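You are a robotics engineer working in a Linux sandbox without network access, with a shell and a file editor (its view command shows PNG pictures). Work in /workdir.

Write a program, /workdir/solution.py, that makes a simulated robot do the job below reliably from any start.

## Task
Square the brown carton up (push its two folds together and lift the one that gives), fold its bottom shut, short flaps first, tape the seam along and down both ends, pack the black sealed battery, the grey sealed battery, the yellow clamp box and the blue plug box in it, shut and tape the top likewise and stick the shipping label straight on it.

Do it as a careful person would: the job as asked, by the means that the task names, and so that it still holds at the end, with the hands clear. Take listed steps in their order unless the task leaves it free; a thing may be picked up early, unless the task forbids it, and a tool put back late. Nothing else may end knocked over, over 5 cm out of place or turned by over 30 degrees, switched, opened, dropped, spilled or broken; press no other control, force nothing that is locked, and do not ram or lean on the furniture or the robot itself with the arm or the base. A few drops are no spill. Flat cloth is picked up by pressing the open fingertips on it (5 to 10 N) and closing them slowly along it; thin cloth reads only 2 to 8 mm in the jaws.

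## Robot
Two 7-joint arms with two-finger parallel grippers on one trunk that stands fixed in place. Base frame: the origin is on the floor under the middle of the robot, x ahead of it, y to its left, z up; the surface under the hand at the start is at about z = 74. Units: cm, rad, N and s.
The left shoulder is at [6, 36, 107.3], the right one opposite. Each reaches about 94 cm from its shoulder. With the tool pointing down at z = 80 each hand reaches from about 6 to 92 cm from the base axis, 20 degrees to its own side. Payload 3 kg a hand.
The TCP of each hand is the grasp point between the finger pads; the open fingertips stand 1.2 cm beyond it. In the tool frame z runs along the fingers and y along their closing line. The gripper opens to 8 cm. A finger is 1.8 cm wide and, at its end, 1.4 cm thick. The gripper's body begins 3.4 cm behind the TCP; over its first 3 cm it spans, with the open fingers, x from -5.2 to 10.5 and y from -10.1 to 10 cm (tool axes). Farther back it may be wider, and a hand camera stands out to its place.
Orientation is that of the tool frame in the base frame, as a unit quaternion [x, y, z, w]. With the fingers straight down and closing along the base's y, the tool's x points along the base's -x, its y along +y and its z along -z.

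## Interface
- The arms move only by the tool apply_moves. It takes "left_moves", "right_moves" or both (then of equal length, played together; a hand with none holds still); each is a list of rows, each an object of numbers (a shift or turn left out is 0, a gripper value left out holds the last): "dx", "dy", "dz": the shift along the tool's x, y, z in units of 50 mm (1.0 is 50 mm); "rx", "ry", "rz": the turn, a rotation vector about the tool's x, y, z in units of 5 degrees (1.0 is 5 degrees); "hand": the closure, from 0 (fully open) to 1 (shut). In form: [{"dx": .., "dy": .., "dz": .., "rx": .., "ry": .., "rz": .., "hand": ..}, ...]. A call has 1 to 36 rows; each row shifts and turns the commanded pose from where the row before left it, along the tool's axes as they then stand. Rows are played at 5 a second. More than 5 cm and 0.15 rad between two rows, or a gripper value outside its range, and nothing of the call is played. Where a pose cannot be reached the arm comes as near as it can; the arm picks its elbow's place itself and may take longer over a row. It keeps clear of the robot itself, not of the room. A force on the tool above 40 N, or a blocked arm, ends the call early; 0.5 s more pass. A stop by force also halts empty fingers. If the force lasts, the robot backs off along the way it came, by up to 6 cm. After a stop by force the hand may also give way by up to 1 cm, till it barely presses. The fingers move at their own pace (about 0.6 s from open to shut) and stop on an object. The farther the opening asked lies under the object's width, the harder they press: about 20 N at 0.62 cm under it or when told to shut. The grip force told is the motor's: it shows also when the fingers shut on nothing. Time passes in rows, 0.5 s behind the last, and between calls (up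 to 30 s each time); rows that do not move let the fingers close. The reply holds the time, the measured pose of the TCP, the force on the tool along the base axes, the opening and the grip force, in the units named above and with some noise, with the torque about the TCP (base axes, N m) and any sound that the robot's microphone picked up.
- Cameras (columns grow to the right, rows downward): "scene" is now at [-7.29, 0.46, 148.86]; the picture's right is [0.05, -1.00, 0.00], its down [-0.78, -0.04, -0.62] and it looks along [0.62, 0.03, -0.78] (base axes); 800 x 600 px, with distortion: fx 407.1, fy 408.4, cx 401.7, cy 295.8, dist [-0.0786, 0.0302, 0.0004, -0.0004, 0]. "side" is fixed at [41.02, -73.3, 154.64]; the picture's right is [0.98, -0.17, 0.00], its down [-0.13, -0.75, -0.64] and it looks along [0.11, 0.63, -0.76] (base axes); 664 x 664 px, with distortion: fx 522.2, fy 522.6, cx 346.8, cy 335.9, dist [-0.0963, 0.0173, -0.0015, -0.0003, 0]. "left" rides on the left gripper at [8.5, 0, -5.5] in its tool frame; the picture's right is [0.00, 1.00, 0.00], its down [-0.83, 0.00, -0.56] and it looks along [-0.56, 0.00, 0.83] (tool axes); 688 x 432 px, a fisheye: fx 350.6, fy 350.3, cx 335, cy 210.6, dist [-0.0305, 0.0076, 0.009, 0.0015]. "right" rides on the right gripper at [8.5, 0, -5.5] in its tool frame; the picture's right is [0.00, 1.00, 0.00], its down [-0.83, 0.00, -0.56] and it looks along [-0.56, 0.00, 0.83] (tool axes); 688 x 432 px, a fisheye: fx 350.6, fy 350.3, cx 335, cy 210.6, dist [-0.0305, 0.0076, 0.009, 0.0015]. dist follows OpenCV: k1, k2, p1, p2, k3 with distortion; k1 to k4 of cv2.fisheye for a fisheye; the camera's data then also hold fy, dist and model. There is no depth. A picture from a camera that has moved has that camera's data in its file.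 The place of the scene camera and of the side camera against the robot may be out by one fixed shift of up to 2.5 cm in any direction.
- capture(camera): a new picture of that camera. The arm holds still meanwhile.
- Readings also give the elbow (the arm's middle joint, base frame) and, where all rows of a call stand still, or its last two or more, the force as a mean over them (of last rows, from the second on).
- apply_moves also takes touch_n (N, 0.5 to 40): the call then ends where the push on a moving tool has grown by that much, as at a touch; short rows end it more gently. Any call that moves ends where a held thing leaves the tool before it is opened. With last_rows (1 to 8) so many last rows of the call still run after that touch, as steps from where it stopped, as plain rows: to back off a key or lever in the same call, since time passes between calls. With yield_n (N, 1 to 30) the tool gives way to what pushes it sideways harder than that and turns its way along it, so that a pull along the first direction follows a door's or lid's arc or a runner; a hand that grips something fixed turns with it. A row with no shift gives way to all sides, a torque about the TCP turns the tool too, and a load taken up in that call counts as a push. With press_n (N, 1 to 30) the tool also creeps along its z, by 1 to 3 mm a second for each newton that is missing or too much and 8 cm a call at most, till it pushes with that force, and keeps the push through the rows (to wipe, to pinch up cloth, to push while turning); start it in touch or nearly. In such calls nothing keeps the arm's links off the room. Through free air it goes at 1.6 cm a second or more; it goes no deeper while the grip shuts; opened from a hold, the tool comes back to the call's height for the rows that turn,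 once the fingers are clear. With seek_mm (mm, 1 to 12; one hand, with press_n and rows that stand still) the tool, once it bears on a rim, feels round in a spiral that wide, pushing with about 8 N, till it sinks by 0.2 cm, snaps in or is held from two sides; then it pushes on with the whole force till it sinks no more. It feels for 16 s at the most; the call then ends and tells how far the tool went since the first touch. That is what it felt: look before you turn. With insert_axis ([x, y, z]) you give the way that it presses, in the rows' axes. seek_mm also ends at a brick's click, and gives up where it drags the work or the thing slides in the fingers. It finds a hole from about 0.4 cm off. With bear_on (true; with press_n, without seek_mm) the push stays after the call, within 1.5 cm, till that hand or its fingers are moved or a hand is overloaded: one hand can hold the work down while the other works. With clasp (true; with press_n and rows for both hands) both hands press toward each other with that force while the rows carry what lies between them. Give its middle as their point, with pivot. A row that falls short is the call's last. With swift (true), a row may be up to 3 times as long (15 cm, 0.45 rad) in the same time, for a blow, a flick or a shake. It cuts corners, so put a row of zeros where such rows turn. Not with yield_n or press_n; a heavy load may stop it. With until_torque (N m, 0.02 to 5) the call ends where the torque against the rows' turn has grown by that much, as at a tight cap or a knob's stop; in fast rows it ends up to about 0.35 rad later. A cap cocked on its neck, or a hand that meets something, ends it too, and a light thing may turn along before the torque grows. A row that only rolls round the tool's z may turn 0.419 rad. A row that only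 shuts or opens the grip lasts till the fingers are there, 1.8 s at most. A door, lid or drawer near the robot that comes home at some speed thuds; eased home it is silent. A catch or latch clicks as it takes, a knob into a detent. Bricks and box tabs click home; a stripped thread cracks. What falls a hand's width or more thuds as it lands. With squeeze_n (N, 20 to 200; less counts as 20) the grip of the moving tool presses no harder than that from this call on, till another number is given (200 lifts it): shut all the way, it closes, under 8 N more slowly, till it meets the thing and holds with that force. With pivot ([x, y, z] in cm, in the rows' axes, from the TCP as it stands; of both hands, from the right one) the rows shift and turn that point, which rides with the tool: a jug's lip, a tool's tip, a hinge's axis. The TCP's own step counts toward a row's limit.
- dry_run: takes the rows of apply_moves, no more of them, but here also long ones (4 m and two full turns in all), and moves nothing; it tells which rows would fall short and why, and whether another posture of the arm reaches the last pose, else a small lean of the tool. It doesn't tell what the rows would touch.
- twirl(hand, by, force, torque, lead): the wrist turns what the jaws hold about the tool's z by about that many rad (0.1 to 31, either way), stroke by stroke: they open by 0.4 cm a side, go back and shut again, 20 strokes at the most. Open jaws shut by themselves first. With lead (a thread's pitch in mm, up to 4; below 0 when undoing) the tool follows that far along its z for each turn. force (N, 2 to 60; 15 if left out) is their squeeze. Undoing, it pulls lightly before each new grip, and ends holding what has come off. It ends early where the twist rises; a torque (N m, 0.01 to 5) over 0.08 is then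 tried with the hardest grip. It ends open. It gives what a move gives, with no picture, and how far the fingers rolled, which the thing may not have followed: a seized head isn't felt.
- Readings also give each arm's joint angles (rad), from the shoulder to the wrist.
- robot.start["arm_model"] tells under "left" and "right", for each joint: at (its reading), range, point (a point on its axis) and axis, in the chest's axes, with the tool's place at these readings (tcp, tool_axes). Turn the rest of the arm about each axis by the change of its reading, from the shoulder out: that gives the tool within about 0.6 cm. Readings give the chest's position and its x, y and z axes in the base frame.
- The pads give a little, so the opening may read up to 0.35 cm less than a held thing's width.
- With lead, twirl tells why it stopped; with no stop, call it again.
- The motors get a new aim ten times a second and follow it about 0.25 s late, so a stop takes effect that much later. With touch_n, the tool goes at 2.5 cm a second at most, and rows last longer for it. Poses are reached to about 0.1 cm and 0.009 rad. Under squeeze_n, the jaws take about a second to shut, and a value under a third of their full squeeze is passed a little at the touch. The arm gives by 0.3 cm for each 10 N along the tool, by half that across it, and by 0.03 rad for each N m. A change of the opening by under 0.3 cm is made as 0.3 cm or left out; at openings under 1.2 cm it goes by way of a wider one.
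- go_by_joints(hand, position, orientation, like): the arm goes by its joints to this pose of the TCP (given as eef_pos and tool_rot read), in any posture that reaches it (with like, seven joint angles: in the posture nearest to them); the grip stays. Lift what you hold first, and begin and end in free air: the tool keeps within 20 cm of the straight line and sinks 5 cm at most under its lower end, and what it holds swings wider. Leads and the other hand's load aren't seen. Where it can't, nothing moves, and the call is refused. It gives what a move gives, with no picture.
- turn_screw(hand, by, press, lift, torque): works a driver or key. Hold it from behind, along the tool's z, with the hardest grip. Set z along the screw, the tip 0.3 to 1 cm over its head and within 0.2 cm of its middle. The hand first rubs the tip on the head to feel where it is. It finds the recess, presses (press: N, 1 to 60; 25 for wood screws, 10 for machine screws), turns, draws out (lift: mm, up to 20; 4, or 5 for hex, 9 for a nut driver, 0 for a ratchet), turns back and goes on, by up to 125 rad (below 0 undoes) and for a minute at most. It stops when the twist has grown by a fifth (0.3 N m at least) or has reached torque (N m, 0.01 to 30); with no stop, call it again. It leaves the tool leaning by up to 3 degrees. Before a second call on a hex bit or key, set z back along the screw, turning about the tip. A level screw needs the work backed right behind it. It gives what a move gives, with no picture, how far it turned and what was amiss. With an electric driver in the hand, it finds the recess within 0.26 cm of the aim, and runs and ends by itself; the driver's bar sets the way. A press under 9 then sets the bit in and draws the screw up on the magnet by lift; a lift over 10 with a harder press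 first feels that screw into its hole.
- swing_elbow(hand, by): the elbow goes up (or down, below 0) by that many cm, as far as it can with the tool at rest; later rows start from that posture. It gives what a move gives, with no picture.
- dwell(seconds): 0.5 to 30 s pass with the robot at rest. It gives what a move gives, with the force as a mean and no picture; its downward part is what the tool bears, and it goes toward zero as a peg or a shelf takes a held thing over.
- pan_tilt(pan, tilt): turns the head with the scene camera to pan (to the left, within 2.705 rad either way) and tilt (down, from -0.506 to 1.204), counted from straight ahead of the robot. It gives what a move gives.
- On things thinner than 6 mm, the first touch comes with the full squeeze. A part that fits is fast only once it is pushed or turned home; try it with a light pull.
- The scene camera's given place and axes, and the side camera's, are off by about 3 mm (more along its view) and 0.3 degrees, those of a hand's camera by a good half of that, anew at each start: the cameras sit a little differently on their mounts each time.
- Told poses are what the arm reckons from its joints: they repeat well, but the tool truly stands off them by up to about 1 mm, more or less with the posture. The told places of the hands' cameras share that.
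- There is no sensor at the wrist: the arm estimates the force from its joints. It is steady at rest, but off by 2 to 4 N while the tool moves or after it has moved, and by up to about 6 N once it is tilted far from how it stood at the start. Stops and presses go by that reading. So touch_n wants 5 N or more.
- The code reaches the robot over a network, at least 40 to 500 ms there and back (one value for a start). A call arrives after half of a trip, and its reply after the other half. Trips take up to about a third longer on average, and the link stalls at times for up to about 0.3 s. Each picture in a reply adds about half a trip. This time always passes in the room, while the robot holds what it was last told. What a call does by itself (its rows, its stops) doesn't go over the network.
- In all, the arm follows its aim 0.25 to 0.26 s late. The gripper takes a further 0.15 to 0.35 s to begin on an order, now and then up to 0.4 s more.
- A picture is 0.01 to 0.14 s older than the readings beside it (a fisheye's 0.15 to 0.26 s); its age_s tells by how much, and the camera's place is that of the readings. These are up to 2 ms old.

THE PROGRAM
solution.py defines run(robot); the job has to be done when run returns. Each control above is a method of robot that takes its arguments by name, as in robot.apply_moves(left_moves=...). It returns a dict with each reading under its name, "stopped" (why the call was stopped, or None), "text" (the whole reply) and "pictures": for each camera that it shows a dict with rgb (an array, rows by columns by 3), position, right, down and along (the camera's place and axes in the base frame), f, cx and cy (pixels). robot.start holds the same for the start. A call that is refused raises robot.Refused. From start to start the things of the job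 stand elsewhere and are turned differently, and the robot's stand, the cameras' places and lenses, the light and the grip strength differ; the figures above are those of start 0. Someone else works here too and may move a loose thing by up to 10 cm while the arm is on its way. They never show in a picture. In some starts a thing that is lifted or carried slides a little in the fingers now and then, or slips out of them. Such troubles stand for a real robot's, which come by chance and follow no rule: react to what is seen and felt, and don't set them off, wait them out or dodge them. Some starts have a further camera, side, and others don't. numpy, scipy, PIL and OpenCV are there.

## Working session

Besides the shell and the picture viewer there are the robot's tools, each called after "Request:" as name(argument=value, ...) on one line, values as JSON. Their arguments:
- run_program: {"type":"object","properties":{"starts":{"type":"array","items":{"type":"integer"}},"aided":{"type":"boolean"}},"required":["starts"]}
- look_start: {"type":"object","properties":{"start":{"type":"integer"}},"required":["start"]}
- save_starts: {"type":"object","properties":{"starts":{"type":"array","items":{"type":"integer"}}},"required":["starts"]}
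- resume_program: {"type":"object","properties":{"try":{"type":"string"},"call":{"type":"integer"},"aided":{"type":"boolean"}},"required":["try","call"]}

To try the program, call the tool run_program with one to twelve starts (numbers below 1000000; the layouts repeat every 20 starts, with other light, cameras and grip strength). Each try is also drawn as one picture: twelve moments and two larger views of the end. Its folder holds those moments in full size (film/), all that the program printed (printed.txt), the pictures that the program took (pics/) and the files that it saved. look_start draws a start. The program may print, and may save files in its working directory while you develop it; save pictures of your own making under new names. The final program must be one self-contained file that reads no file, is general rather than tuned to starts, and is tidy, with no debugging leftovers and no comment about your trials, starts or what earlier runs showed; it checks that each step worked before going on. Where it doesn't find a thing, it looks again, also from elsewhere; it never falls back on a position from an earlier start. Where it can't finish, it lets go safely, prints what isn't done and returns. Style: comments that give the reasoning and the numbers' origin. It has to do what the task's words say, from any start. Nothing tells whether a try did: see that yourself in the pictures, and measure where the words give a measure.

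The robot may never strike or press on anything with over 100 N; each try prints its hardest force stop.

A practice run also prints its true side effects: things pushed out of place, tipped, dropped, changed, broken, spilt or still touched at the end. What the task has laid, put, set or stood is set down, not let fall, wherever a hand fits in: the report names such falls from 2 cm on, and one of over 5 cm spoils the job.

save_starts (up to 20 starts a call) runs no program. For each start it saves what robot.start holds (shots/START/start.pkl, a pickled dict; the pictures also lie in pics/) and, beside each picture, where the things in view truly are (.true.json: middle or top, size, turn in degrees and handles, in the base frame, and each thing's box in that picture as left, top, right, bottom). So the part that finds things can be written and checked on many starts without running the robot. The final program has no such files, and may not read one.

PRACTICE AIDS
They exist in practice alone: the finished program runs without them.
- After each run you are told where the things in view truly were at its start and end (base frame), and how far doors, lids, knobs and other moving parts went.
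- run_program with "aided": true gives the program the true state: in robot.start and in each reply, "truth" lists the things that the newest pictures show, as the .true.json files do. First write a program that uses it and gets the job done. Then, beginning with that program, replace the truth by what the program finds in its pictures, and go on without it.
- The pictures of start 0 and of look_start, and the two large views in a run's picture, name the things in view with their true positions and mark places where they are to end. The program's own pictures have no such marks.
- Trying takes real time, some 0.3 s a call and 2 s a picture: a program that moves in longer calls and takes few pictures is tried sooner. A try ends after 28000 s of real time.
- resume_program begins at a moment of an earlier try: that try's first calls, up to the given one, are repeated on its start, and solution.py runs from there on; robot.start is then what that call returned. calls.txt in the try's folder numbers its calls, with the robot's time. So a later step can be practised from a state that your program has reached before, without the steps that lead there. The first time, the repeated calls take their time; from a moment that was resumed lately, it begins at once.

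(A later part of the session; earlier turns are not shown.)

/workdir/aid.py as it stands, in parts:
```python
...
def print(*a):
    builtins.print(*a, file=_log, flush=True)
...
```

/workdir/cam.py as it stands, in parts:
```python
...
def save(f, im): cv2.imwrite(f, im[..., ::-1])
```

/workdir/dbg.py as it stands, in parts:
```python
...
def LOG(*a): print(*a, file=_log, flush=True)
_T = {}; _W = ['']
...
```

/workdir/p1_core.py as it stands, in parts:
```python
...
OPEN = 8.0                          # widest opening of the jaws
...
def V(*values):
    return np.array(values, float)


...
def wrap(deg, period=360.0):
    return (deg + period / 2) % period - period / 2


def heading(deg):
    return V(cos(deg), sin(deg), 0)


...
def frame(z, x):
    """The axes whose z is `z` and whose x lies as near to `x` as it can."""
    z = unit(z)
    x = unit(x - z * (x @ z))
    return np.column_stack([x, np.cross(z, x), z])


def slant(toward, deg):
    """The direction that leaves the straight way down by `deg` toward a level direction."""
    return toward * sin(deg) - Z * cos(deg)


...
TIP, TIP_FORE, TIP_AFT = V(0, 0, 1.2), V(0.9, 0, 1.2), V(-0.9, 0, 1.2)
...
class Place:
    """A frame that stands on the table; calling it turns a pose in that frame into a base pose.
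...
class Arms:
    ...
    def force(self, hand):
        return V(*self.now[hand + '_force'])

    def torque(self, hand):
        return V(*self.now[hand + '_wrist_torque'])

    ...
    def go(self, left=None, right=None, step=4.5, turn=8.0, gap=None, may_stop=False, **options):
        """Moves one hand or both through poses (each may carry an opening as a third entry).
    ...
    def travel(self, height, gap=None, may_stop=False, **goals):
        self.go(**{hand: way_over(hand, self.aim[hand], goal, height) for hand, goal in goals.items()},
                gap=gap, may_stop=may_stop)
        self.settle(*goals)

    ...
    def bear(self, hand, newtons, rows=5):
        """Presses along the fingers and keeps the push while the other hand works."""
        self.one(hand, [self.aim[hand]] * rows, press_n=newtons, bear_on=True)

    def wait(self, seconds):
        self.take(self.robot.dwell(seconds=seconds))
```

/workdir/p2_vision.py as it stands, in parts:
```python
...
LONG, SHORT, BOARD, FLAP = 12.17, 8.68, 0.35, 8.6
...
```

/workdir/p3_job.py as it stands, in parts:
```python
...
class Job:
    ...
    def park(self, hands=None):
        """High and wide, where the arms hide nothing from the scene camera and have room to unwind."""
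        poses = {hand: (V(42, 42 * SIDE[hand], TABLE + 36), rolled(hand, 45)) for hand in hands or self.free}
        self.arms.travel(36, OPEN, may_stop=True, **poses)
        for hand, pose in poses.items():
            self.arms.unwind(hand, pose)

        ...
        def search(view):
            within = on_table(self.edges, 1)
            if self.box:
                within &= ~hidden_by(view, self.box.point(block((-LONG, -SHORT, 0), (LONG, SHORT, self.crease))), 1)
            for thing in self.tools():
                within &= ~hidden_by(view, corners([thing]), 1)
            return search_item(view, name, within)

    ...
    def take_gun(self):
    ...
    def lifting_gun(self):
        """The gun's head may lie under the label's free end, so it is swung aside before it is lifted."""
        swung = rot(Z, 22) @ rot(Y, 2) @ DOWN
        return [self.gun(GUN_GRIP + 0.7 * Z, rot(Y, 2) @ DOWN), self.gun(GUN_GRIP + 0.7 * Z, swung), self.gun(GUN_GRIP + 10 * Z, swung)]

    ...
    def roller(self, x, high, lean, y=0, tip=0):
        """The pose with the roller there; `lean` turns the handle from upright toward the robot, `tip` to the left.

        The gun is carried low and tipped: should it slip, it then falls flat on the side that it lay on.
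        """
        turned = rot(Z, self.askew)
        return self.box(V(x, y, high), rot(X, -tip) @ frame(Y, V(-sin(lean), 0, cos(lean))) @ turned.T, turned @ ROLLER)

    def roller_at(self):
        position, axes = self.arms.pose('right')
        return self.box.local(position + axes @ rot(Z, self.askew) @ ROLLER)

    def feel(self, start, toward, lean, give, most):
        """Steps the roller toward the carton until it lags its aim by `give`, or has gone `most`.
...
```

View /workdir/v/a.png

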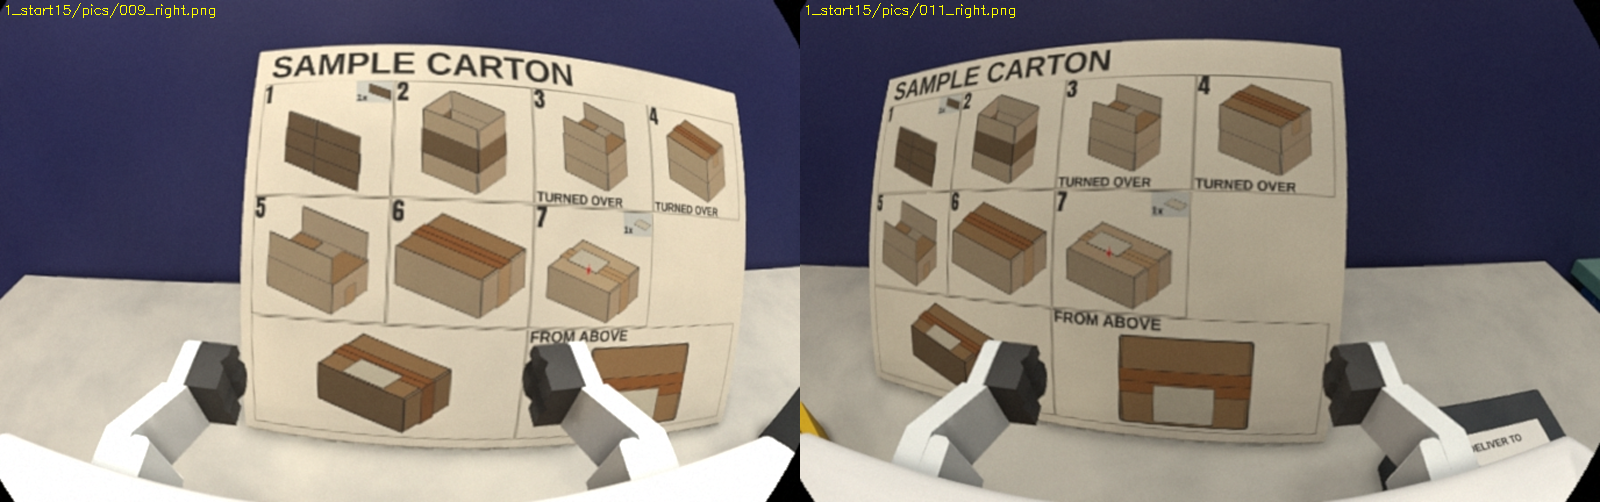

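```bash
cd /workdir && for s in 13 12 5; do echo "## $s"; ./lq 079_start$s 150 | grep -E "run_tape|feel|handle_angle" | sed -E 's/ w=8.//; s/np.True_|array//g' | awk '/run_tape:907/{f=1} f{print} /run_tape:918/{f=0}' | tail -n +$([ $s = 13 ] && echo 10 || echo 1) | grep -v "^ *> feel" | head -19; done
```

```text
## 13
 565.5 run_tape:907 R[37.2,3.2,107.5] F[4,-2,4] g2.3/25N Gh[-0.1,0.1,0.1]/13/t90 rip, rip, rip, rip, rip
 569.8 run_tape:907 R[28.9,1.2,101.2] F[3,-4,-1] g2.2/26N Gh[-0.2,-0.1,-0.0]/13/t90 rip
 570.9 feel:855 R[29.3,1.3,101.2] F[3,-3,-2] g2.2/26N
 572.0 feel:855 R[29.6,1.4,101.2] F[-3,-4,-2] g2.2/26N Gh[-0.2,-0.1,0.0]/13/t90 rip
 572.9 feel:855 R[29.8,1.4,101.2] F[-3,-4,-3] g2.2/26N Gh[-0.2,-0.1,-0.0]/13/t90
       > handle_angle -0.5
 575.2 run_tape:918 R[30.4,1.6,96.9] F[0,-3,-2] g2.2/26N Gh[-0.3,-0.2,-0.0]/13/t90 rip
1094.7 run_tape:907 R[32.2,7.4,99.5] F[4,-3,3] g2.2/26N Gh[-0.2,0.0,0.2]/5/t92 rip, rip, rip, rip
1098.9 run_tape:907 R[23.7,7.5,93.1] F[2,-2,-1] g2.2/26N Gh[-0.2,-0.1,0.2]/4/t91 rip
1100.0 feel:855 R[24.1,7.5,93.0] F[1,-3,-2] g2.2/25N Gh[-0.3,-0.1,0.2]/4/t91
1101.1 feel:855 R[24.3,7.5,93.0] F[-4,-4,-2] g2.2/26N Gh[-0.2,-0.1,0.2]/4/t91 rip
       > handle_angle -0.6
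1103.5 run_tape:918 R[24.9,7.5,88.5] F[-2,-5,-1] g2.2/25N Gh[-0.2,-0.2,0.2]/4/t92 rip, snap, rip
## 12
 397.7 run_tape:907 R[28.8,7.5,107.8] F[-1,-0,5] g2.2/36N Gh[-0.0,-0.1,0.0]/-1/t90 rip, rip, rip, rip
 402.2 run_tape:907 R[20.3,7.5,101.2] F[-2,-0,-5] g2.2/37N  rip
 403.2 feel:855 R[20.8,7.5,101.2] F[-2,-1,-6] g2.2/36N Gh[0.0,-0.1,0.1]/-1/t90
 404.3 feel:855 R[21.1,7.5,101.3] F[-7,-1,-5] g2.2/36N Gh[-0.0,-0.1,0.0]/-1/t89 rip
 405.2 feel:855 R[21.2,7.5,101.3] F[-10,-2,-5] g2.2/37N Gh[-0.0,-0.1,-0.0]/-1/t89
 406.1 feel:855 R[21.4,7.6,101.3] F[-11,-2,-5] g2.2/36N Gh[0.0,-0.2,0.0]/-1/t90
       > handle_angle -0.6
 408.6 run_tape:918 R[22.0,7.5,96.8] F[-7,-1,-6] g2.2/36N Gh[-0.0,-0.2,0.0]/-1/t90 rip
## 5
 380.3 run_tape:907 R[33.0,7.1,107.8] F[1,-1,7] g2.2/44N Gh[0.0,-0.1,0.1]/0/t90 rip, rip, rip, rip, rip
 384.6 run_tape:907 R[24.6,7.1,101.3] F[1,-0,-3] g2.2/45N Gh[-0.0,-0.1,0.0]/0/t90 rip
 385.6 feel:855 R[24.9,7.0,101.3] F[-1,0,-5] g2.2/44N Gh[-0.1,-0.1,0.1]/0/t90
 386.4 feel:855 R[25.3,7.1,101.3] F[-2,-1,-4] g2.2/44N
 387.3 feel:855 R[25.4,7.1,101.3] F[-5,-0,-4] g2.2/45N Gh[-0.0,-0.2,0.1]/0/t90 rip
       > handle_angle -0.3
 389.7 run_tape:918 R[25.9,7.1,96.8] F[-3,0,-4] g2.2/44N Gh[0.0,-0.1,0.1]/0/t90 rip
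 819.9 run_tape:907 R[32.4,6.6,99.2] F[1,-0,7] g2.2/44N Gh[0.0,0.0,0.0]/1/t90 rip, rip, rip, rip
 823.9 run_tape:907 R[23.9,6.5,93.0] F[0,-1,-5] g2.2/45N Gh[-0.0,-0.1,0.1]/1/t90 rip
 825.0 feel:855 R[24.4,6.5,93.0] F[-0,-0,-4] g2.2/44N Gh[-0.1,-0.0,0.1]/1/t90
 826.0 feel:855 R[24.6,6.4,93.1] F[-6,-0,-4] g2.2/45N Gh[-0.1,-0.1,0.1]/2/t90 rip
 826.8 feel:855 R[24.7,6.4,93.0] F[-6,-0,-4] g2.2/45N Gh[-0.1,-0.1,0.1]/2/t90
       > handle_angle -0.1
 829.1 run_tape:918 R[25.1,6.5,88.6] F[-6,-0,-3] g2.2/45N Gh[-0.1,-0.2,0.0]/2/t90 rip, snap, rip
```

```bash
cd /workdir && cat > x2.py <<'E'
def experiment(j,a):
    j.box=Place(51.519,7.389,-0.183); j.askew=0.0
    top=j.crease+1.5*BOARD; x=-12.66; sag=2*top-1.5-16.96
    def g(off,depth,lean,pic=False):
        a.go(right=j.roller(x-off,sag-depth,lean),step=0.7,turn=3)
        LOG('STEP',off,depth,lean,np.round(j.roller_at()-(x-off,0,sag-depth),2),np.round(a.torque('right'),2),a.heard)
        if pic: j.robot.capture(camera='side')
        return 'snap' in a.heard
    g(0,1.86,65,True); g(-0.4,1.86,65); g(-0.8,1.86,65); g(-0.4,1.2,65); g(-0.4,0.6,65,True); g(-0.4,3,65); g(-0.4,7,62,True)
E
./mk x=x2.py 079_start13 4
```

```text
try 079_start13 call 130
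```

Request:
resume_program(try="079_start13", call=176)

```text
start 13: the program ran to its end; ended at 411 s after 10 calls; force stops 0; side effects: pk carton front bottom is still touched; pk gun is still touched; picture: runs/082_start13/film.png
truly, at the start (base frame, cm): brown carton middle [36.8, 6.6, 74.2], turned -91.0 degrees; black sealed battery middle [50.5, 41.9, 76.9], turned 51.0 degrees; brown carton inside top [32.3, 6.7, 82.8], turned -91.0 degrees; grey sealed battery middle [60.7, 35.0, 76.9], turned 50.0 degrees; yellow clamp box middle [38.6, 38.9, 76.0], turned 98.0 degrees; blue plug box middle [64.2, 11.9, 76.2], turned 13.0 degrees; shipping label middle [60.5, -35.0, 81.5], turned -90.0 degrees; brown carton back top flap middle [45.8, -10.5, 75.2], turned to 0.0 degrees (shut 90.0, open 0.0); carton leaflet middle [82.9, -10.0, 87.3], turned -90.0 degrees; brown carton front top flap middle [46.2, 6.4, 74.2], turned to 0.0 degrees (shut 90.0, open 0.0); brown carton right top flap middle [45.4, -14.1, 74.5], turned to -0.0 degrees (shut 90.0, open 0.0); brown carton left top flap middle [45.8, 10.0, 74.9], turned to 0.0 degrees (shut 90.0, open 0.0); brown carton back wall middle [36.4, -10.4, 75.2], turned to 178.0 degrees (shut 90.0, open 0.0); brown carton right wall middle [36.4, -13.9, 74.5], turned to 2.0 degrees (shut 90.0, open 0.0); brown carton left wall middle [36.8, 10.1, 74.9], turned to 2.0 degrees (shut 90.0, open 0.0); label feeder middle [63.1, -35.0, 77.7], turned -90.0 degrees
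truly, at the end (base frame, cm): brown carton middle [49.6, 18.0, 87.6], turned -165.0 degrees; black sealed battery middle [71.1, 33.7, 76.9], turned 90.0 degrees; brown carton inside top [51.8, 9.7, 92.1], turned -165.0 degrees; grey sealed battery middle [76.3, 27.0, 76.9], turned 180.0 degrees; yellow clamp box middle [70.1, 44.8, 76.0], turned 90.0 degrees; blue plug box middle [59.2, 48.9, 76.2], turned 0.0 degrees; shipping label middle [60.5, -35.0, 81.5], turned -90.0 degrees; brown carton front bottom flap middle [50.7, 13.9, 92.7], turned to 90.3 degrees (shut 90.0, open 0.0); red tape gun middle [29.4, 7.5, 96.6], turned 3.0 degrees; brown carton right bottom flap middle [43.9, 7.4, 92.3], turned to 90.0 degrees (shut 90.0, open 0.0); brown carton back bottom flap middle [52.3, 5.3, 92.7], turned to 90.1 degrees (shut 90.0, open 0.0); brown carton left bottom flap middle [59.1, 11.7, 92.3], turned to 90.0 degrees (shut 90.0, open 0.0); brown carton right wall middle [39.7, 6.4, 87.6], turned to 87.7 degrees (shut 90.0, open 0.0); brown carton back wall middle [53.4, 1.1, 87.6], turned to 92.3 degrees (shut 90.0, open 0.0); brown carton left wall middle [63.3, 12.7, 87.6], turned to 87.7 degrees (shut 90.0, open 0.0); brown carton front top flap middle [49.6, 18.2, 78.3], turned to -2.0 degrees (shut 90.0, open 0.0)
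truly, parts that move: brown carton back top flap turns from 90 (shut) to 0 (open) degrees: 0 at the start, -1.4 to 2.9 on the way, -1.4 at the end; brown carton front top flap turns from 90 (shut) to 0 (open) degrees: 0 at the start, -2 to 2.7 on the way, -2 at the end; brown carton right top flap turns from 90 (shut) to 0 (open) degrees: -0 at the start, -0 to -0 on the way, -0 at the end; brown carton left top flap turns from 90 (shut) to 0 (open) degrees: 0 at the start, 0 to 0.2 on the way, 0.1 at the end; brown carton back wall turns from 90 (shut) to 0 (open) degrees: 178 at the start, 45.4 to 178 on the way, 92.3 at the end; brown carton right wall turns from 90 (shut) to 0 (open) degrees: 2 at the start, 2 to 134.6 on the way, 87.7 at the end; brown carton left wall turns from 90 (shut) to 0 (open) degrees: 2 at the start, 2 to 134.6 on the way, 87.7 at the end; brown carton left bottom flap turns from 90 (shut) to 0 (open) degrees: 0 at the start, 0 to 112.9 on the way, 90 at the end
```

```bash
cd /workdir && ./lq 082 170 | cut -c1-150; python3 - <<'E'
from PIL import Image
import glob
fs=sorted(glob.glob('/workdir/runs/082_start13/pics/*side.png'))[-3:]
o=Image.new('RGB',(1500,600))
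for i,f in enumerate(fs):
    o.paste(Image.open(f).crop((170,100,370,340)).resize((500,600),Image.LANCZOS),(500*i,0))
o.save('/workdir/v/a.png')
E
```

```text
 403.3 g:1254 R[24.8,7.4,101.3] F[-7,-3,-1] g2.4/25N
STEP 0 1.86 65 [ 0.09 -0.02  0.02] [-0.53  0.72 -0.17]
 404.4 g:1254 R[25.2,7.4,101.3] F[-5,-3,-3] g2.5/26N
STEP -0.4 1.86 65 [ 0.11 -0.05  0.03] [-0.49  0.65  0.02]
 405.3 g:1254 R[25.6,7.4,101.4] F[-5,-4,-4] g2.5/26N
STEP -0.8 1.86 65 [ 0.1  -0.02  0.12] [-0.33  0.69 -0.03]
 406.4 g:1254 R[25.4,7.5,102.1] F[0,-2,-4] g2.5/26N
STEP -0.4 1.2 65 [0.43 0.   0.35] [-0.1   0.31  0.01]
 407.3 g:1254 R[25.4,7.5,102.7] F[3,-3,-5] g2.5/25N
STEP -0.4 0.6 65 [0.41 0.   0.34] [-0.12  0.34  0.32]
 409.0 g:1254 R[25.4,7.4,100.3] F[1,-3,-2] g2.5/25N
STEP -0.4 3 65 [ 0.43 -0.04  0.36] [-0.33  0.26  0.12]
 410.7 g:1254 R[26.1,7.5,97.1] F[1,-3,-2] g2.5/26N  snap
STEP -0.4 7 62 [ 0.57 -0.05  0.43] [-0.31  0.31  0.11]  snap
```

View /workdir/v/a.png

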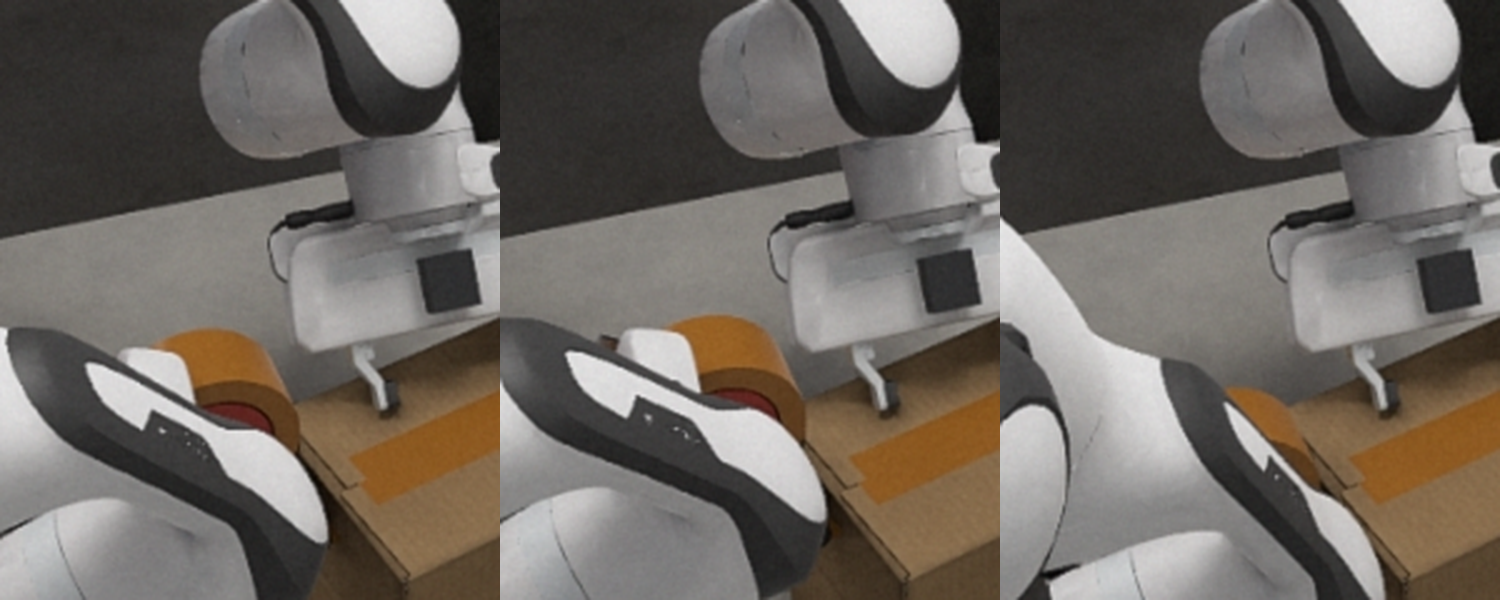

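```bash
cd /workdir && for s in 13 15 18 12 5; do echo "## $s"; grep -E "run_tape|feel" runs/079_start$s/log.txt | grep -v ">" | python3 -c "
import sys,re
last=None;n=0
for l in sys.stdin:
    m=re.search(r'B(\[[^ ]*)',l)
    if m and m.group(1)!=last:
        last=m.group(1); w=l.split(); print(w[0],w[1][-3:],last.replace(',92.1',''),end=' | '); n+=1
        if n>26: break
print()"; done
```

```text
## 13
345.7 875 [51.7,7.3]/180 | 348.2 876 [51.7,7.7]/180 | 349.9 877 [51.8,7.5]/180 | 353.1 879 [51.8,7.4]/180 | 359.9 880 [52.0,7.8]/-177 | 388.4 904 [52.0,7.5]/-177 | 396.3 907 [52.1,7.4]/-177 | 403.6 855 [52.2,7.4]/-177 | 404.5 855 [52.2,7.3]/-177 | 410.5 918 [52.2,7.4]/-177 | 419.7 918 [52.3,7.4]/-177 | 426.7 923 [55.5,7.7]/-169 | 514.4 875 [56.4,7.7]/-166 | 518.6 877 [56.6,7.4]/-167 | 529.6 880 [56.7,7.7]/-165 | 540.6 855 [56.6,7.8]/-165 | 543.3 889 [56.7,7.8]/-165 | 547.5 855 [56.7,7.7]/-165 | 548.3 855 [56.7,7.8]/-165 | 551.6 898 [56.7,7.7]/-165 | 554.5 901 [56.7,7.8]/-165 | 557.6 904 [56.8,7.4]/-165 | 565.5 907 [56.8,7.2]/-165 | 572.9 855 [56.9,7.2]/-165 | 575.2 918 [56.9,7.3]/-165 | 595.9 923 [56.8,7.5]/-165 | 1043.5 875 [51.5,7.3,74.8]/0 | 
## 15
360.6 875 [51.9,7.5]/179 | 363.2 876 [51.9,7.7]/179 | 365.0 877 [52.1,7.4]/179 | 368.4 879 [52.1,7.3]/179 | 375.3 880 [52.3,7.6]/-179 | 398.8 901 [52.3,7.7]/-179 | 402.1 904 [52.3,7.3]/-179 | 410.1 907 [52.3,7.2]/-179 | 417.9 855 [52.5,7.2]/-179 | 422.5 918 [52.6,7.2]/-179 | 443.4 923 [52.5,7.3]/-179 | 837.4 875 [51.5,7.2,74.8]/0 | 845.1 879 [51.6,7.2,74.8]/0 | 885.3 907 [51.6,7.1,74.8]/0 | 
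## 18
361.7 875 [52.0,7.6]/178 | 364.1 876 [52.0,8.0]/178 | 365.7 877 [52.1,7.8]/179 | 368.9 879 [52.2,7.6]/179 | 376.5 880 [52.5,8.0]/-179 | 386.1 889 [52.5,7.9]/-179 | 399.9 904 [52.5,7.5]/-179 | 407.7 907 [52.5,7.4]/-179 | 415.0 855 [52.6,7.4]/-179 | 419.7 918 [52.7,7.4]/-179 | 422.6 921 [52.6,7.4]/-179 | 425.0 923 [52.6,7.5]/-179 | 496.6 877 [52.6,7.2]/-179 | 506.5 880 [52.7,7.9]/-175 | 516.4 889 [52.7,7.8]/-175 | 518.4 895 [52.7,7.9]/-175 | 530.0 904 [52.7,7.4]/-175 | 537.9 907 [52.7,7.3]/-175 | 543.1 855 [52.8,7.3]/-175 | 545.0 855 [52.9,7.3]/-175 | 545.9 855 [52.9,7.4]/-175 | 548.2 918 [53.0,7.3]/-175 | 552.3 921 [52.9,7.3]/-175 | 554.7 923 [52.9,7.5]/-175 | 924.0 875 [51.7,7.1,74.8]/0 | 937.8 880 [51.7,7.0,74.8]/0 | 978.4 855 [51.8,7.0,74.8]/0 | 
## 12
351.7 875 [48.4,7.3]/180 | 354.2 876 [48.5,7.6]/180 | 355.9 877 [48.5,7.3]/180 | 366.5 880 [48.7,7.5]/-178 | 386.7 901 [48.7,7.6]/-178 | 389.8 904 [48.7,7.2]/-178 | 397.7 907 [48.7,7.1]/-178 | 404.3 855 [48.8,7.1]/-178 | 405.2 855 [48.9,7.1]/-178 | 421.9 918 [49.0,7.1]/-178 | 423.7 918 [48.9,7.1]/-178 | 428.9 923 [48.8,7.1]/-178 | 
## 5
335.4 875 [52.6,7.0]/180 | 337.9 876 [52.6,7.4]/180 | 339.5 877 [52.7,7.2]/-180 | 342.6 879 [52.8,7.1]/-180 | 349.3 880 [53.1,7.5]/-177 | 350.1 855 [53.1,7.4]/-177 | 356.1 855 [53.0,7.4]/-177 | 372.5 904 [53.1,7.0]/-177 | 380.3 907 [53.1,6.9]/-177 | 389.7 918 [53.3,6.9]/-177 | 392.2 918 [53.3,7.0]/-177 | 393.2 918 [53.3,6.9]/-177 | 402.2 918 [53.3,7.0]/-177 | 404.8 918 [53.3,6.9]/-177 | 409.7 923 [53.2,7.0]/-177 | 776.7 876 [51.6,7.1,74.8]/1 | 781.4 879 [51.7,7.0,74.8]/1 | 826.8 855 [51.8,7.0,74.8]/1 | 829.1 918 [51.8,6.9,74.8]/1 | 
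```

```bash
cd /workdir && cat > x2.py <<'E'
def experiment(j,a):
    top=j.crease+1.5*BOARD; j.home=None
    j.park(); j.take_gun()
    def beside_seam(high): return j.box(V(-2, 2.3, top + high), frame(slant(-Y, 38), Y), TIP_FORE)
    a.travel(top + 12, OPEN, left=j.box(V(6,0,top+7),frame(slant(heading(-90), 33), -heading(-90)), TIP_FORE))
    a.go(left=j.box(V(6,0,top+.3),frame(slant(heading(-90), 33), -heading(-90)), TIP_FORE), step=0.8); a.bear('left', 20)
    a.go(right=j.lifting_gun(), step=1.6, turn=6); j.askew=0
    a.go(right=[j.roller(-2, 12, 50, -28, 60), j.roller(-8, top+5, 45, -20, 0)], step=3)
    for d1,d2 in ((0,1),(0,2),(0,3),(1,1),(2,1),(0,4)):
        t=_T['brown carton inside']; j.box=Place(t['top'][0],t['top'][1],wrap(t['yaw'],180))
        a.go(right=[j.roller(-8, top+5, 45, 0, 0),j.roller(-7, top+2.2, 45)], step=3)
        high=j.feel(V(-7,0,top+2.2),-Z,45,0.5,2.5)[0][2]
        near=-12.35
        a.go(right=j.roller(near+d1,high,50),step=0.7); h1=a.heard
        a.go(right=[j.roller(near+d1,top+2.2,55),j.roller(near-2.2,top+2,60),j.roller(near-2.2,top-d2+.3,65)],step=1,turn=3); h2=a.heard
        x=j.feel(V(near-2.2,0,top-d2+.3),X,65,0.4,2)[0][0]; h3=a.heard; at=j.roller_at()
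        a.go(right=j.roller(x,top-6.5,62),step=0.7)
        LOG('RES',d1,d2,np.round(at-(0,0,top),2),'top',h1,'round',h2,'feel',h3,'down',a.heard,np.round(a.force('right')))
        a.go(right=[j.roller(x-2,top-6,60),j.roller(x-3,top-4,55,-12),j.roller(x-3,top+5,50,-12)],step=2); LOG('RES leave',a.heard,t['yaw'])
E
./mk x=x2.py 079_start13 4
```

```text
try 079_start13 call 130
```

Request:
resume_program(try="079_start13", call=130, aided=true)

```text
start 13: the program crashed; ended at 355 s after 14 calls; force stops 0; side effects: pk carton is still touched; pk carton left bottom is still touched; pk carton front bottom is still touched; picture: runs/083_start13/film.png
truly, at the start (base frame, cm): brown carton middle [36.8, 6.6, 74.2], turned -91.0 degrees; black sealed battery middle [50.5, 41.9, 76.9], turned 51.0 degrees; brown carton inside top [32.3, 6.7, 82.8], turned -91.0 degrees; grey sealed battery middle [60.7, 35.0, 76.9], turned 50.0 degrees; yellow clamp box middle [38.6, 38.9, 76.0], turned 98.0 degrees; blue plug box middle [64.2, 11.9, 76.2], turned 13.0 degrees; shipping label middle [60.5, -35.0, 81.5], turned -90.0 degrees; brown carton back top flap middle [45.8, -10.5, 75.2], turned to 0.0 degrees (shut 90.0, open 0.0); carton leaflet middle [82.9, -10.0, 87.3], turned -90.0 degrees; brown carton front top flap middle [46.2, 6.4, 74.2], turned to 0.0 degrees (shut 90.0, open 0.0); brown carton right top flap middle [45.4, -14.1, 74.5], turned to -0.0 degrees (shut 90.0, open 0.0); brown carton left top flap middle [45.8, 10.0, 74.9], turned to 0.0 degrees (shut 90.0, open 0.0); brown carton back wall middle [36.4, -10.4, 75.2], turned to 178.0 degrees (shut 90.0, open 0.0); brown carton right wall middle [36.4, -13.9, 74.5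], turned to 2.0 degrees (shut 90.0, open 0.0); brown carton left wall middle [36.8, 10.1, 74.9], turned to 2.0 degrees (shut 90.0, open 0.0); label feeder middle [63.1, -35.0, 77.7], turned -90.0 degrees
truly, at the end (base frame, cm): brown carton middle [52.2, 16.5, 87.6], turned -180.0 degrees; black sealed battery middle [71.1, 33.7, 76.9], turned 90.0 degrees; brown carton inside top [52.2, 7.8, 92.1], turned -180.0 degrees; grey sealed battery middle [76.3, 27.0, 76.9], turned 180.0 degrees; yellow clamp box middle [70.1, 44.8, 76.0], turned 90.0 degrees; blue plug box middle [59.2, 48.9, 76.2], turned 0.0 degrees; shipping label middle [60.5, -35.0, 81.5], turned -90.0 degrees; brown carton left bottom flap middle [60.0, 7.9, 91.3], turned to 103.4 degrees (shut 90.0, open 0.0); brown carton back bottom flap middle [51.9, 2.5, 95.4], turned to 50.2 degrees (shut 90.0, open 0.0); brown carton front bottom flap middle [52.2, 12.4, 94.0], turned to 71.8 degrees (shut 90.0, open 0.0); brown carton left wall middle [64.2, 7.9, 87.6], turned to 88.8 degrees (shut 90.0, open 0.0); brown carton back wall middle [51.9, -0.8, 87.6], turned to 91.2 degrees (shut 90.0, open 0.0); brown carton right bottom flap middle [44.1, 7.7, 92.4], turned to 88.3 degrees (shut 90.0, open 0.0); brown carton left top flap middle [64.2, 7.9, 78.6], turned to 0.1 degrees (shut 90.0, open 0.0); red tape gun middle [37.8, -11.0, 76.9], turned -39.0 degrees; brown carton back top flap middle [51.9, -0.4, 78.3], turned to 6.0 degrees (shut 90.0, open 0.0)
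truly, parts that move: brown carton back top flap turns from 90 (shut) to 0 (open) degrees: 0 at the start, -0.3 to 6.2 on the way, 6 at the end; brown carton front top flap turns from 90 (shut) to 0 (open) degrees: 0 at the start, -0.1 to 2.7 on the way, 1.3 at the end; brown carton right top flap turns from 90 (shut) to 0 (open) degrees: -0 at the start, -0 to -0 on the way, -0 at the end; brown carton left top flap turns from 90 (shut) to 0 (open) degrees: 0 at the start, 0 to 0.2 on the way, 0.1 at the end; brown carton back wall turns from 90 (shut) to 0 (open) degrees: 178 at the start, 45.4 to 178 on the way, 91.2 at the end; brown carton right wall turns from 90 (shut) to 0 (open) degrees: 2 at the start, 2 to 134.6 on the way, 88.7 at the end; brown carton left wall turns from 90 (shut) to 0 (open) degrees: 2 at the start, 2 to 134.6 on the way, 88.8 at the end; brown carton left bottom flap turns from 90 (shut) to 0 (open) degrees: 0 at the start, 0 to 112.9 on the way, 103.4 at the end
Traceback (most recent call last):
  File "solution.py", line 2062, in run
    j=Job(robot); _job[0]=j; vars(j).update(_load(RESUME["state"])); experiment(j,j.arms)
                                                                     ~~~~~~~~~~^^^^^^^^^^
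  File "solution.py", line 2048, in experiment
    a.go(right=[j.roller(-2, 12, 50, -28, 60), j.roller(-8, top+5, 45, -20, 0)], step=3)
    ~~~~^^^^^^^^^^^^^^^^^^^^^^^^^^^^^^^^^^^^^^^^^^^^^^^^^^^^^^^^^^^^^^^^^^^^^^^^^^^^^^^^
  File "solution.py", line 1959, in go
    try: return _go(self, left, right, **k)
                ~~~^^^^^^^^^^^^^^^^^^^^^^^^
  File "solution.py", line 240, in go
    raise Trouble(stopped)
<run_path>.Trouble: stopped in row 14 (right hand): the held thing left the tool; the commanded pose is now the measured one
```

```bash
cd /workdir && grep -E "RES|TROU|!!" runs/083*/log.txt | cut -c1-170; grep -c rip runs/083*/log.txt
```

```text
 354.7 experiment:1257 R[38.4,-9.1,93.1] F[2,-2,-0] g0.0 B[52.2,7.8,92.1]/-180 Gh[-3.1,-9.8,12.9]/-39/t0 fb=72 kb=50 kt=6 lb=103 rb=88 w=88  !! row 14 (right hand): the h
0
```

```bash
cd /workdir && awk '$2>424 && $2<429' runs/079_start13/calls.txt; cat > x2.py <<'E'
def experiment(j,a):
    top=j.crease+1.5*BOARD; j.askew=0; a.wait(0.5)
    t=_T['brown carton inside']; j.box=Place(t['top'][0],t['top'][1],wrap(t['yaw'],180))
    a.go(right=[j.roller(-14, 12, 42, -23, 50),j.roller(-14, top+5, 45, -20, 0)], step=3)
    a.travel(top + 12, OPEN, left=j.box(V(5,0,top+7),frame(slant(heading(-70), 33), -heading(-70)), TIP_FORE))
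    a.go(left=j.box(V(5,0,top+.3),frame(slant(heading(-70), 33), -heading(-70)), TIP_FORE), step=0.8); a.bear('left', 20)
    for d1,d2 in ((0,1),(0,2),(0,3),(1,1),(2,1),(0,4)):
        t=_T['brown carton inside']; j.box=Place(t['top'][0],t['top'][1],wrap(t['yaw'],180))
        a.go(right=[j.roller(-8, top+5, 50, 0, 0),j.roller(-8, top+2.2, 50)], step=3)
        high=j.feel(V(-8,0,top+2.2),-Z,50,0.5,2.5)[0][2]
        near=-12.35
        a.go(right=j.roller(near+d1,high,52),step=0.7); h1=a.heard
        a.go(right=[j.roller(near+d1,top+2.2,55),j.roller(near-2.2,top+2,60),j.roller(near-2.2,top-d2+.3,65)],step=1,turn=3); h2=a.heard
        x=j.feel(V(near-2.2,0,top-d2+.3),X,65,0.4,2)[0][0]; h3=a.heard; at=j.roller_at()
        a.go(right=j.roller(x,top-6.5,62),step=0.7)
        LOG('RES',d1,d2,np.round(at-(0,0,top),2),'top',h1,'round',h2,'feel',h3,'down',a.heard,np.round(a.force('right')))
        a.go(right=[j.roller(x-2,top-6,60),j.roller(x-3,top-4,55,-12),j.roller(x-3,top+5,50,-12)],step=2); LOG('RES leave',a.heard,t['yaw'])
E
./mk x=x2.py 079_start13 4
```

```text
189 424.2 s apply_moves
190 426.7 s apply_moves
try 079_start13 call 130
```

Request:
resume_program(try="079_start13", call=190, aided=true)

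```text
start 13: the program crashed; ended at 438 s after 6 calls; force stops 0; side effects: pk carton back bottom is still touched; pk carton front bottom is still touched; pk gun is still touched; picture: runs/084_start13/film.png
truly, at the start (base frame, cm): brown carton middle [36.8, 6.6, 74.2], turned -91.0 degrees; black sealed battery middle [50.5, 41.9, 76.9], turned 51.0 degrees; brown carton inside top [32.3, 6.7, 82.8], turned -91.0 degrees; grey sealed battery middle [60.7, 35.0, 76.9], turned 50.0 degrees; yellow clamp box middle [38.6, 38.9, 76.0], turned 98.0 degrees; blue plug box middle [64.2, 11.9, 76.2], turned 13.0 degrees; shipping label middle [60.5, -35.0, 81.5], turned -90.0 degrees; brown carton back top flap middle [45.8, -10.5, 75.2], turned to 0.0 degrees (shut 90.0, open 0.0); carton leaflet middle [82.9, -10.0, 87.3], turned -90.0 degrees; brown carton front top flap middle [46.2, 6.4, 74.2], turned to 0.0 degrees (shut 90.0, open 0.0); brown carton right top flap middle [45.4, -14.1, 74.5], turned to -0.0 degrees (shut 90.0, open 0.0); brown carton left top flap middle [45.8, 10.0, 74.9], turned to 0.0 degrees (shut 90.0, open 0.0); brown carton back wall middle [36.4, -10.4, 75.2], turned to 178.0 degrees (shut 90.0, open 0.0); brown carton right wall middle [36.4, -13.9, 74.5], turned to 2.0 degrees (shut 90.0, open 0.0); brown carton left wall middle [36.8, 10.1, 74.9], turned to 2.0 degrees (shut 90.0, open 0.0); label feeder middle [63.1, -35.0, 77.7], turned -90.0 degrees
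truly, at the end (base frame, cm): brown carton middle [51.4, 17.8, 87.6], turned -158.0 degrees; black sealed battery middle [71.1, 33.7, 76.9], turned 90.0 degrees; brown carton inside top [54.6, 9.8, 92.1], turned -158.0 degrees; grey sealed battery middle [76.3, 27.0, 76.9], turned 180.0 degrees; yellow clamp box middle [70.1, 44.8, 76.0], turned 90.0 degrees; blue plug box middle [59.2, 48.9, 76.2], turned 0.0 degrees; shipping label middle [60.5, -35.0, 81.5], turned -90.0 degrees; brown carton left bottom flap middle [61.6, 12.7, 92.3], turned to 90.0 degrees (shut 90.0, open 0.0); red tape gun middle [39.3, 2.6, 109.4], turned 13.0 degrees; brown carton front bottom flap middle [53.0, 13.8, 92.7], turned to 90.3 degrees (shut 90.0, open 0.0); brown carton back bottom flap middle [55.7, 5.5, 92.7], turned to 90.3 degrees (shut 90.0, open 0.0); brown carton back wall middle [57.3, 1.5, 87.6], turned to 92.2 degrees (shut 90.0, open 0.0); brown carton right bottom flap middle [47.1, 6.5, 92.3], turned to 90.0 degrees (shut 90.0, open 0.0); brown carton right wall middle [43.0, 5.1, 87.6], turned to 87.8 degrees (shut 90.0, open 0.0); brown carton back top flap middle [57.3, 1.6, 78.3], turned to 1.3 degrees (shut 90.0, open 0.0); brown carton front top flap middle [51.4, 17.8, 78.3], turned to -0.7 degrees (shut 90.0, open 0.0)
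truly, parts that move: brown carton back top flap turns from 90 (shut) to 0 (open) degrees: 0 at the start, 0 to 4.3 on the way, 1.3 at the end; brown carton front top flap turns from 90 (shut) to 0 (open) degrees: 0 at the start, -3.4 to 0 on the way, -0.7 at the end; brown carton right top flap turns from 90 (shut) to 0 (open) degrees: -0 at the start, -0 to -0 on the way, -0 at the end; brown carton left top flap turns from 90 (shut) to 0 (open) degrees: 0 at the start, 0 to 0 on the way, 0 at the end; brown carton back wall turns from 90 (shut) to 0 (open) degrees: 178 at the start, 92.2 to 178 on the way, 92.2 at the end; brown carton right wall turns from 90 (shut) to 0 (open) degrees: 2 at the start, 2 to 87.8 on the way, 87.8 at the end; brown carton left wall turns from 90 (shut) to 0 (open) degrees: 2 at the start, 2 to 2 on the way, 2 at the end; brown carton front bottom flap turns from 90 (shut) to 0 (open) degrees: 90.3 at the start, 90.3 to 90.3 on the way, 90.3 at the end
Traceback (most recent call last):
  File "solution.py", line 2060, in run
    j=Job(robot); _job[0]=j; vars(j).update(_load(RESUME["state"])); experiment(j,j.arms)
                                                                     ~~~~~~~~~~^^^^^^^^^^
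  File "solution.py", line 2049, in experiment
    a.go(right=[j.roller(-8, top+5, 50, 0, 0),j.roller(-8, top+2.2, 50)], step=3)
    ~~~~^^^^^^^^^^^^^^^^^^^^^^^^^^^^^^^^^^^^^^^^^^^^^^^^^^^^^^^^^^^^^^^^^^^^^^^^^
  File "solution.py", line 1959, in go
    try: return _go(self, left, right, **k)
                ~~~^^^^^^^^^^^^^^^^^^^^^^^^
  File "solution.py", line 240, in go
    raise Trouble(stopped)
<run_path>.Trouble: stopped in row 8 (left hand): the arm was blocked (hand on something outside); the commanded pose is now the measured one
```

```bash
cd /workdir && grep -E "RES|TROU|!!" runs/084*/log.txt | cut -c1-170; grep -c rip runs/084*/log.txt
```

```text
 438.0 experiment:1258 R[36.0,2.0,110.4] F[1,-3,-4] g2.4/26N B[54.6,9.8,92.1]/-158 Gh[-0.4,-0.4,-0.4]/13/t86  !! row 8 (left hand): the arm was blocked (hand on something
0
```

```bash
cd /workdir && python3 - <<'E'
s=open('x2.py').read()
s=s.replace("j.box(V(5,0,top+7),frame(slant(heading(-70), 33), -heading(-70)), TIP_FORE)","j.box(V(-2, 6.3, top + 7), frame(slant(-Y, 38), Y), TIP_FORE)").replace("j.box(V(5,0,top+.3),frame(slant(heading(-70), 33), -heading(-70)), TIP_FORE)","j.box(V(-2, 6.3, top + .3), frame(slant(-Y, 38), Y), TIP_FORE)")
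s=s.replace("j.roller(-14, top+5, 45, -20, 0)","j.roller(-14, top+5, 45, -24, 30)").replace("a.go(right=[j.roller(-8, top+5, 50, 0, 0)","a.go(right=[j.roller(-10, top+5, 50, -12, 0),j.roller(-8, top+4, 50, 0, 0)")
open('x2.py','w').write(s)
E
./mk x=x2.py 079_start13 4
```

```text
try 079_start13 call 130
```

Request:
resume_program(try="079_start13", call=190, aided=true)

```text
start 13: the program ran to its end; ended at 552 s after 76 calls; force stops 0; side effects: pk carton front bottom is still touched; pk gun is still touched; picture: runs/085_start13/film.png
truly, at the start (base frame, cm): brown carton middle [36.8, 6.6, 74.2], turned -91.0 degrees; black sealed battery middle [50.5, 41.9, 76.9], turned 51.0 degrees; brown carton inside top [32.3, 6.7, 82.8], turned -91.0 degrees; grey sealed battery middle [60.7, 35.0, 76.9], turned 50.0 degrees; yellow clamp box middle [38.6, 38.9, 76.0], turned 98.0 degrees; blue plug box middle [64.2, 11.9, 76.2], turned 13.0 degrees; shipping label middle [60.5, -35.0, 81.5], turned -90.0 degrees; brown carton back top flap middle [45.8, -10.5, 75.2], turned to 0.0 degrees (shut 90.0, open 0.0); carton leaflet middle [82.9, -10.0, 87.3], turned -90.0 degrees; brown carton front top flap middle [46.2, 6.4, 74.2], turned to 0.0 degrees (shut 90.0, open 0.0); brown carton right top flap middle [45.4, -14.1, 74.5], turned to -0.0 degrees (shut 90.0, open 0.0); brown carton left top flap middle [45.8, 10.0, 74.9], turned to 0.0 degrees (shut 90.0, open 0.0); brown carton back wall middle [36.4, -10.4, 75.2], turned to 178.0 degrees (shut 90.0, open 0.0); brown carton right wall middle [36.4, -13.9, 74.5], turned to 2.0 degrees (shut 90.0, open 0.0); brown carton left wall middle [36.8, 10.1, 74.9], turned to 2.0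 degrees (shut 90.0, open 0.0); label feeder middle [63.1, -35.0, 77.7], turned -90.0 degrees
truly, at the end (base frame, cm): brown carton middle [51.1, 17.1, 87.6], turned -159.0 degrees; black sealed battery middle [71.1, 33.7, 76.9], turned 90.0 degrees; brown carton inside top [54.3, 9.0, 92.1], turned -159.0 degrees; grey sealed battery middle [76.3, 27.0, 76.9], turned 180.0 degrees; yellow clamp box middle [70.1, 44.8, 76.0], turned 90.0 degrees; blue plug box middle [59.2, 48.9, 76.2], turned 0.0 degrees; shipping label middle [60.5, -35.0, 81.5], turned -90.0 degrees; brown carton front bottom flap middle [52.7, 13.1, 92.7], turned to 90.3 degrees (shut 90.0, open 0.0); red tape gun middle [35.9, -10.1, 110.4], turned 32.0 degrees; brown carton right bottom flap middle [46.7, 6.0, 92.3], turned to 90.0 degrees (shut 90.0, open 0.0); brown carton back bottom flap middle [55.2, 4.7, 92.8], turned to 89.1 degrees (shut 90.0, open 0.0); brown carton left bottom flap middle [61.2, 11.9, 92.3], turned to 90.0 degrees (shut 90.0, open 0.0); brown carton right wall middle [42.6, 4.5, 87.6], turned to 87.7 degrees (shut 90.0, open 0.0); brown carton front top flap middle [51.0, 17.6, 78.2], turned to -6.2 degrees (shut 90.0, open 0.0); brown carton back wall middle [56.8, 0.7, 87.6], turned to 92.3 degrees (shut 90.0, open 0.0); brown carton left wall middle [65.3, 13.3, 87.6], turned to 87.7 degrees (shut 90.0, open 0.0)
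truly, parts that move: brown carton back top flap turns from 90 (shut) to 0 (open) degrees: 0 at the start, 0 to 0 on the way, 0 at the end; brown carton front top flap turns from 90 (shut) to 0 (open) degrees: 0 at the start, -7 to 0 on the way, -6.2 at the end; brown carton right top flap turns from 90 (shut) to 0 (open) degrees: -0 at the start, -0 to -0 on the way, -0 at the end; brown carton left top flap turns from 90 (shut) to 0 (open) degrees: 0 at the start, 0 to 0 on the way, 0 at the end; brown carton back wall turns from 90 (shut) to 0 (open) degrees: 178 at the start, 92.2 to 178 on the way, 92.3 at the end; brown carton right wall turns from 90 (shut) to 0 (open) degrees: 2 at the start, 2 to 87.8 on the way, 87.7 at the end; brown carton left wall turns from 90 (shut) to 0 (open) degrees: 2 at the start, 2 to 87.8 on the way, 87.7 at the end; brown carton front bottom flap turns from 90 (shut) to 0 (open) degrees: 90.3 at the start, 90.3 to 90.3 on the way, 90.3 at the end
```

```bash
cd /workdir && grep -E "RES|TROU|!!" runs/085*/log.txt | cut -c1-170; grep -c rip runs/085*/log.txt
```

```text
RES 0 1 [-13.1    0.14  -1.18] top   round   feel   down   [-3. -4. -2.]
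RES leave   -159.0
RES 0 2 [-14.06   0.22  -2.03] top   round   feel   down   [-1. -4. -2.]
RES leave   -159.0
RES 0 3 [-14.08   0.21  -3.13] top   round   feel   down   [-2. -4. -2.]
RES leave   -159.0
RES 1 1 [-13.5    0.32  -1.15] top   round   feel   down   [-0. -3. -2.]
RES leave   -159.0
RES 2 1 [-13.75   0.34  -1.  ] top   round   feel   down   [-3. -5. -1.]
RES leave   -159.0
RES 0 4 [-13.95   0.34  -4.14] top   round   feel   down   [-2. -4. -2.]
RES leave   -159.0
0
```

```bash
cd /workdir && cat > x2.py <<'E'
def experiment(j,a):
    j.box=Place(51.519,7.389,-0.183); j.askew=0.0
    top=j.crease+1.5*BOARD; near=-12.12
    for d in (1.0,0.5,0.0,-0.5):
        a.go(right=[j.roller(near-1.9,j.roller_at()[2],65),j.roller(near-1.9,top-d,65)],step=0.7,turn=3)
        x=j.feel(V(near-1.9,0,top-d),X,65,0.35,1.7)[0][0]
        LOG('RES',d,np.round(j.roller_at()-(0,0,top),2),np.round(a.force('right')))
    a.go(right=j.roller(x,top-3,65),step=0.7); LOG('RES',a.heard)
    a.go(right=j.roller(x,top-7,62),step=0.7); LOG('RES',a.heard); j.robot.capture(camera='side')
E
./mk x=x2.py 079_start13 4; awk '$2>395 && $2<402' runs/079_start13/calls.txt
```

```text
try 079_start13 call 130
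170 396.3 s apply_moves
171 400.6 s apply_moves
172 401.7 s apply_moves
```

Request:
resume_program(try="079_start13", call=171)

```text
start 13: the program ran to its end; ended at 422 s after 22 calls; force stops 0; side effects: pk carton front bottom is still touched; pk gun is still touched; picture: runs/086_start13/film.png
truly, at the start (base frame, cm): brown carton middle [36.8, 6.6, 74.2], turned -91.0 degrees; black sealed battery middle [50.5, 41.9, 76.9], turned 51.0 degrees; brown carton inside top [32.3, 6.7, 82.8], turned -91.0 degrees; grey sealed battery middle [60.7, 35.0, 76.9], turned 50.0 degrees; yellow clamp box middle [38.6, 38.9, 76.0], turned 98.0 degrees; blue plug box middle [64.2, 11.9, 76.2], turned 13.0 degrees; shipping label middle [60.5, -35.0, 81.5], turned -90.0 degrees; brown carton back top flap middle [45.8, -10.5, 75.2], turned to 0.0 degrees (shut 90.0, open 0.0); carton leaflet middle [82.9, -10.0, 87.3], turned -90.0 degrees; brown carton front top flap middle [46.2, 6.4, 74.2], turned to 0.0 degrees (shut 90.0, open 0.0); brown carton right top flap middle [45.4, -14.1, 74.5], turned to -0.0 degrees (shut 90.0, open 0.0); brown carton left top flap middle [45.8, 10.0, 74.9], turned to 0.0 degrees (shut 90.0, open 0.0); brown carton back wall middle [36.4, -10.4, 75.2], turned to 178.0 degrees (shut 90.0, open 0.0); brown carton right wall middle [36.4, -13.9, 74.5], turned to 2.0 degrees (shut 90.0, open 0.0); brown carton left wall middle [36.8, 10.1, 74.9], turned to 2.0 degrees (shut 90.0, open 0.0); label feeder middle [63.1, -35.0, 77.7], turned -90.0 degrees
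truly, at the end (base frame, cm): brown carton middle [53.7, 17.7, 87.6], turned -169.0 degrees; black sealed battery middle [71.1, 33.7, 76.9], turned 90.0 degrees; brown carton inside top [55.4, 9.2, 92.1], turned -169.0 degrees; grey sealed battery middle [76.3, 27.0, 76.9], turned 180.0 degrees; yellow clamp box middle [70.1, 44.8, 76.0], turned 90.0 degrees; blue plug box middle [59.2, 48.9, 76.2], turned 0.0 degrees; shipping label middle [60.5, -35.0, 81.5], turned -90.0 degrees; brown carton front bottom flap middle [54.5, 13.5, 92.7], turned to 90.3 degrees (shut 90.0, open 0.0); red tape gun middle [29.6, 7.9, 99.0], turned 10.0 degrees; brown carton right bottom flap middle [47.4, 7.4, 92.3], turned to 90.0 degrees (shut 90.0, open 0.0); brown carton back bottom flap middle [55.6, 4.8, 92.7], turned to 90.1 degrees (shut 90.0, open 0.0); brown carton right wall middle [43.1, 6.7, 87.6], turned to 87.7 degrees (shut 90.0, open 0.0); brown carton left bottom flap middle [62.7, 10.8, 92.3], turned to 90.0 degrees (shut 90.0, open 0.0); brown carton back wall middle [56.4, 0.5, 87.7], turned to 92.3 degrees (shut 90.0, open 0.0); brown carton front top flap middle [53.7, 17.7, 78.3], turned to 0.3 degrees (shut 90.0, open 0.0); brown carton right top flap middle [43.1, 6.8, 78.6], turned to -0.0 degrees (shut 90.0, open 0.0)
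truly, parts that move: brown carton back top flap turns from 90 (shut) to 0 (open) degrees: 0 at the start, -0.2 to 2.6 on the way, -0.2 at the end; brown carton front top flap turns from 90 (shut) to 0 (open) degrees: 0 at the start, -2.4 to 1.3 on the way, 0.3 at the end; brown carton right top flap turns from 90 (shut) to 0 (open) degrees: -0 at the start, -0 to -0 on the way, -0 at the end; brown carton left top flap turns from 90 (shut) to 0 (open) degrees: 0 at the start, 0 to 0 on the way, 0 at the end; brown carton back wall turns from 90 (shut) to 0 (open) degrees: 178 at the start, 91.3 to 178 on the way, 92.3 at the end; brown carton right wall turns from 90 (shut) to 0 (open) degrees: 2 at the start, 2 to 88.7 on the way, 87.7 at the end; brown carton left wall turns from 90 (shut) to 0 (open) degrees: 2 at the start, 2 to 88.7 on the way, 87.7 at the end; brown carton front bottom flap turns from 90 (shut) to 0 (open) degrees: 52.9 at the start, 52.9 to 90.3 on the way, 90.3 at the end
```

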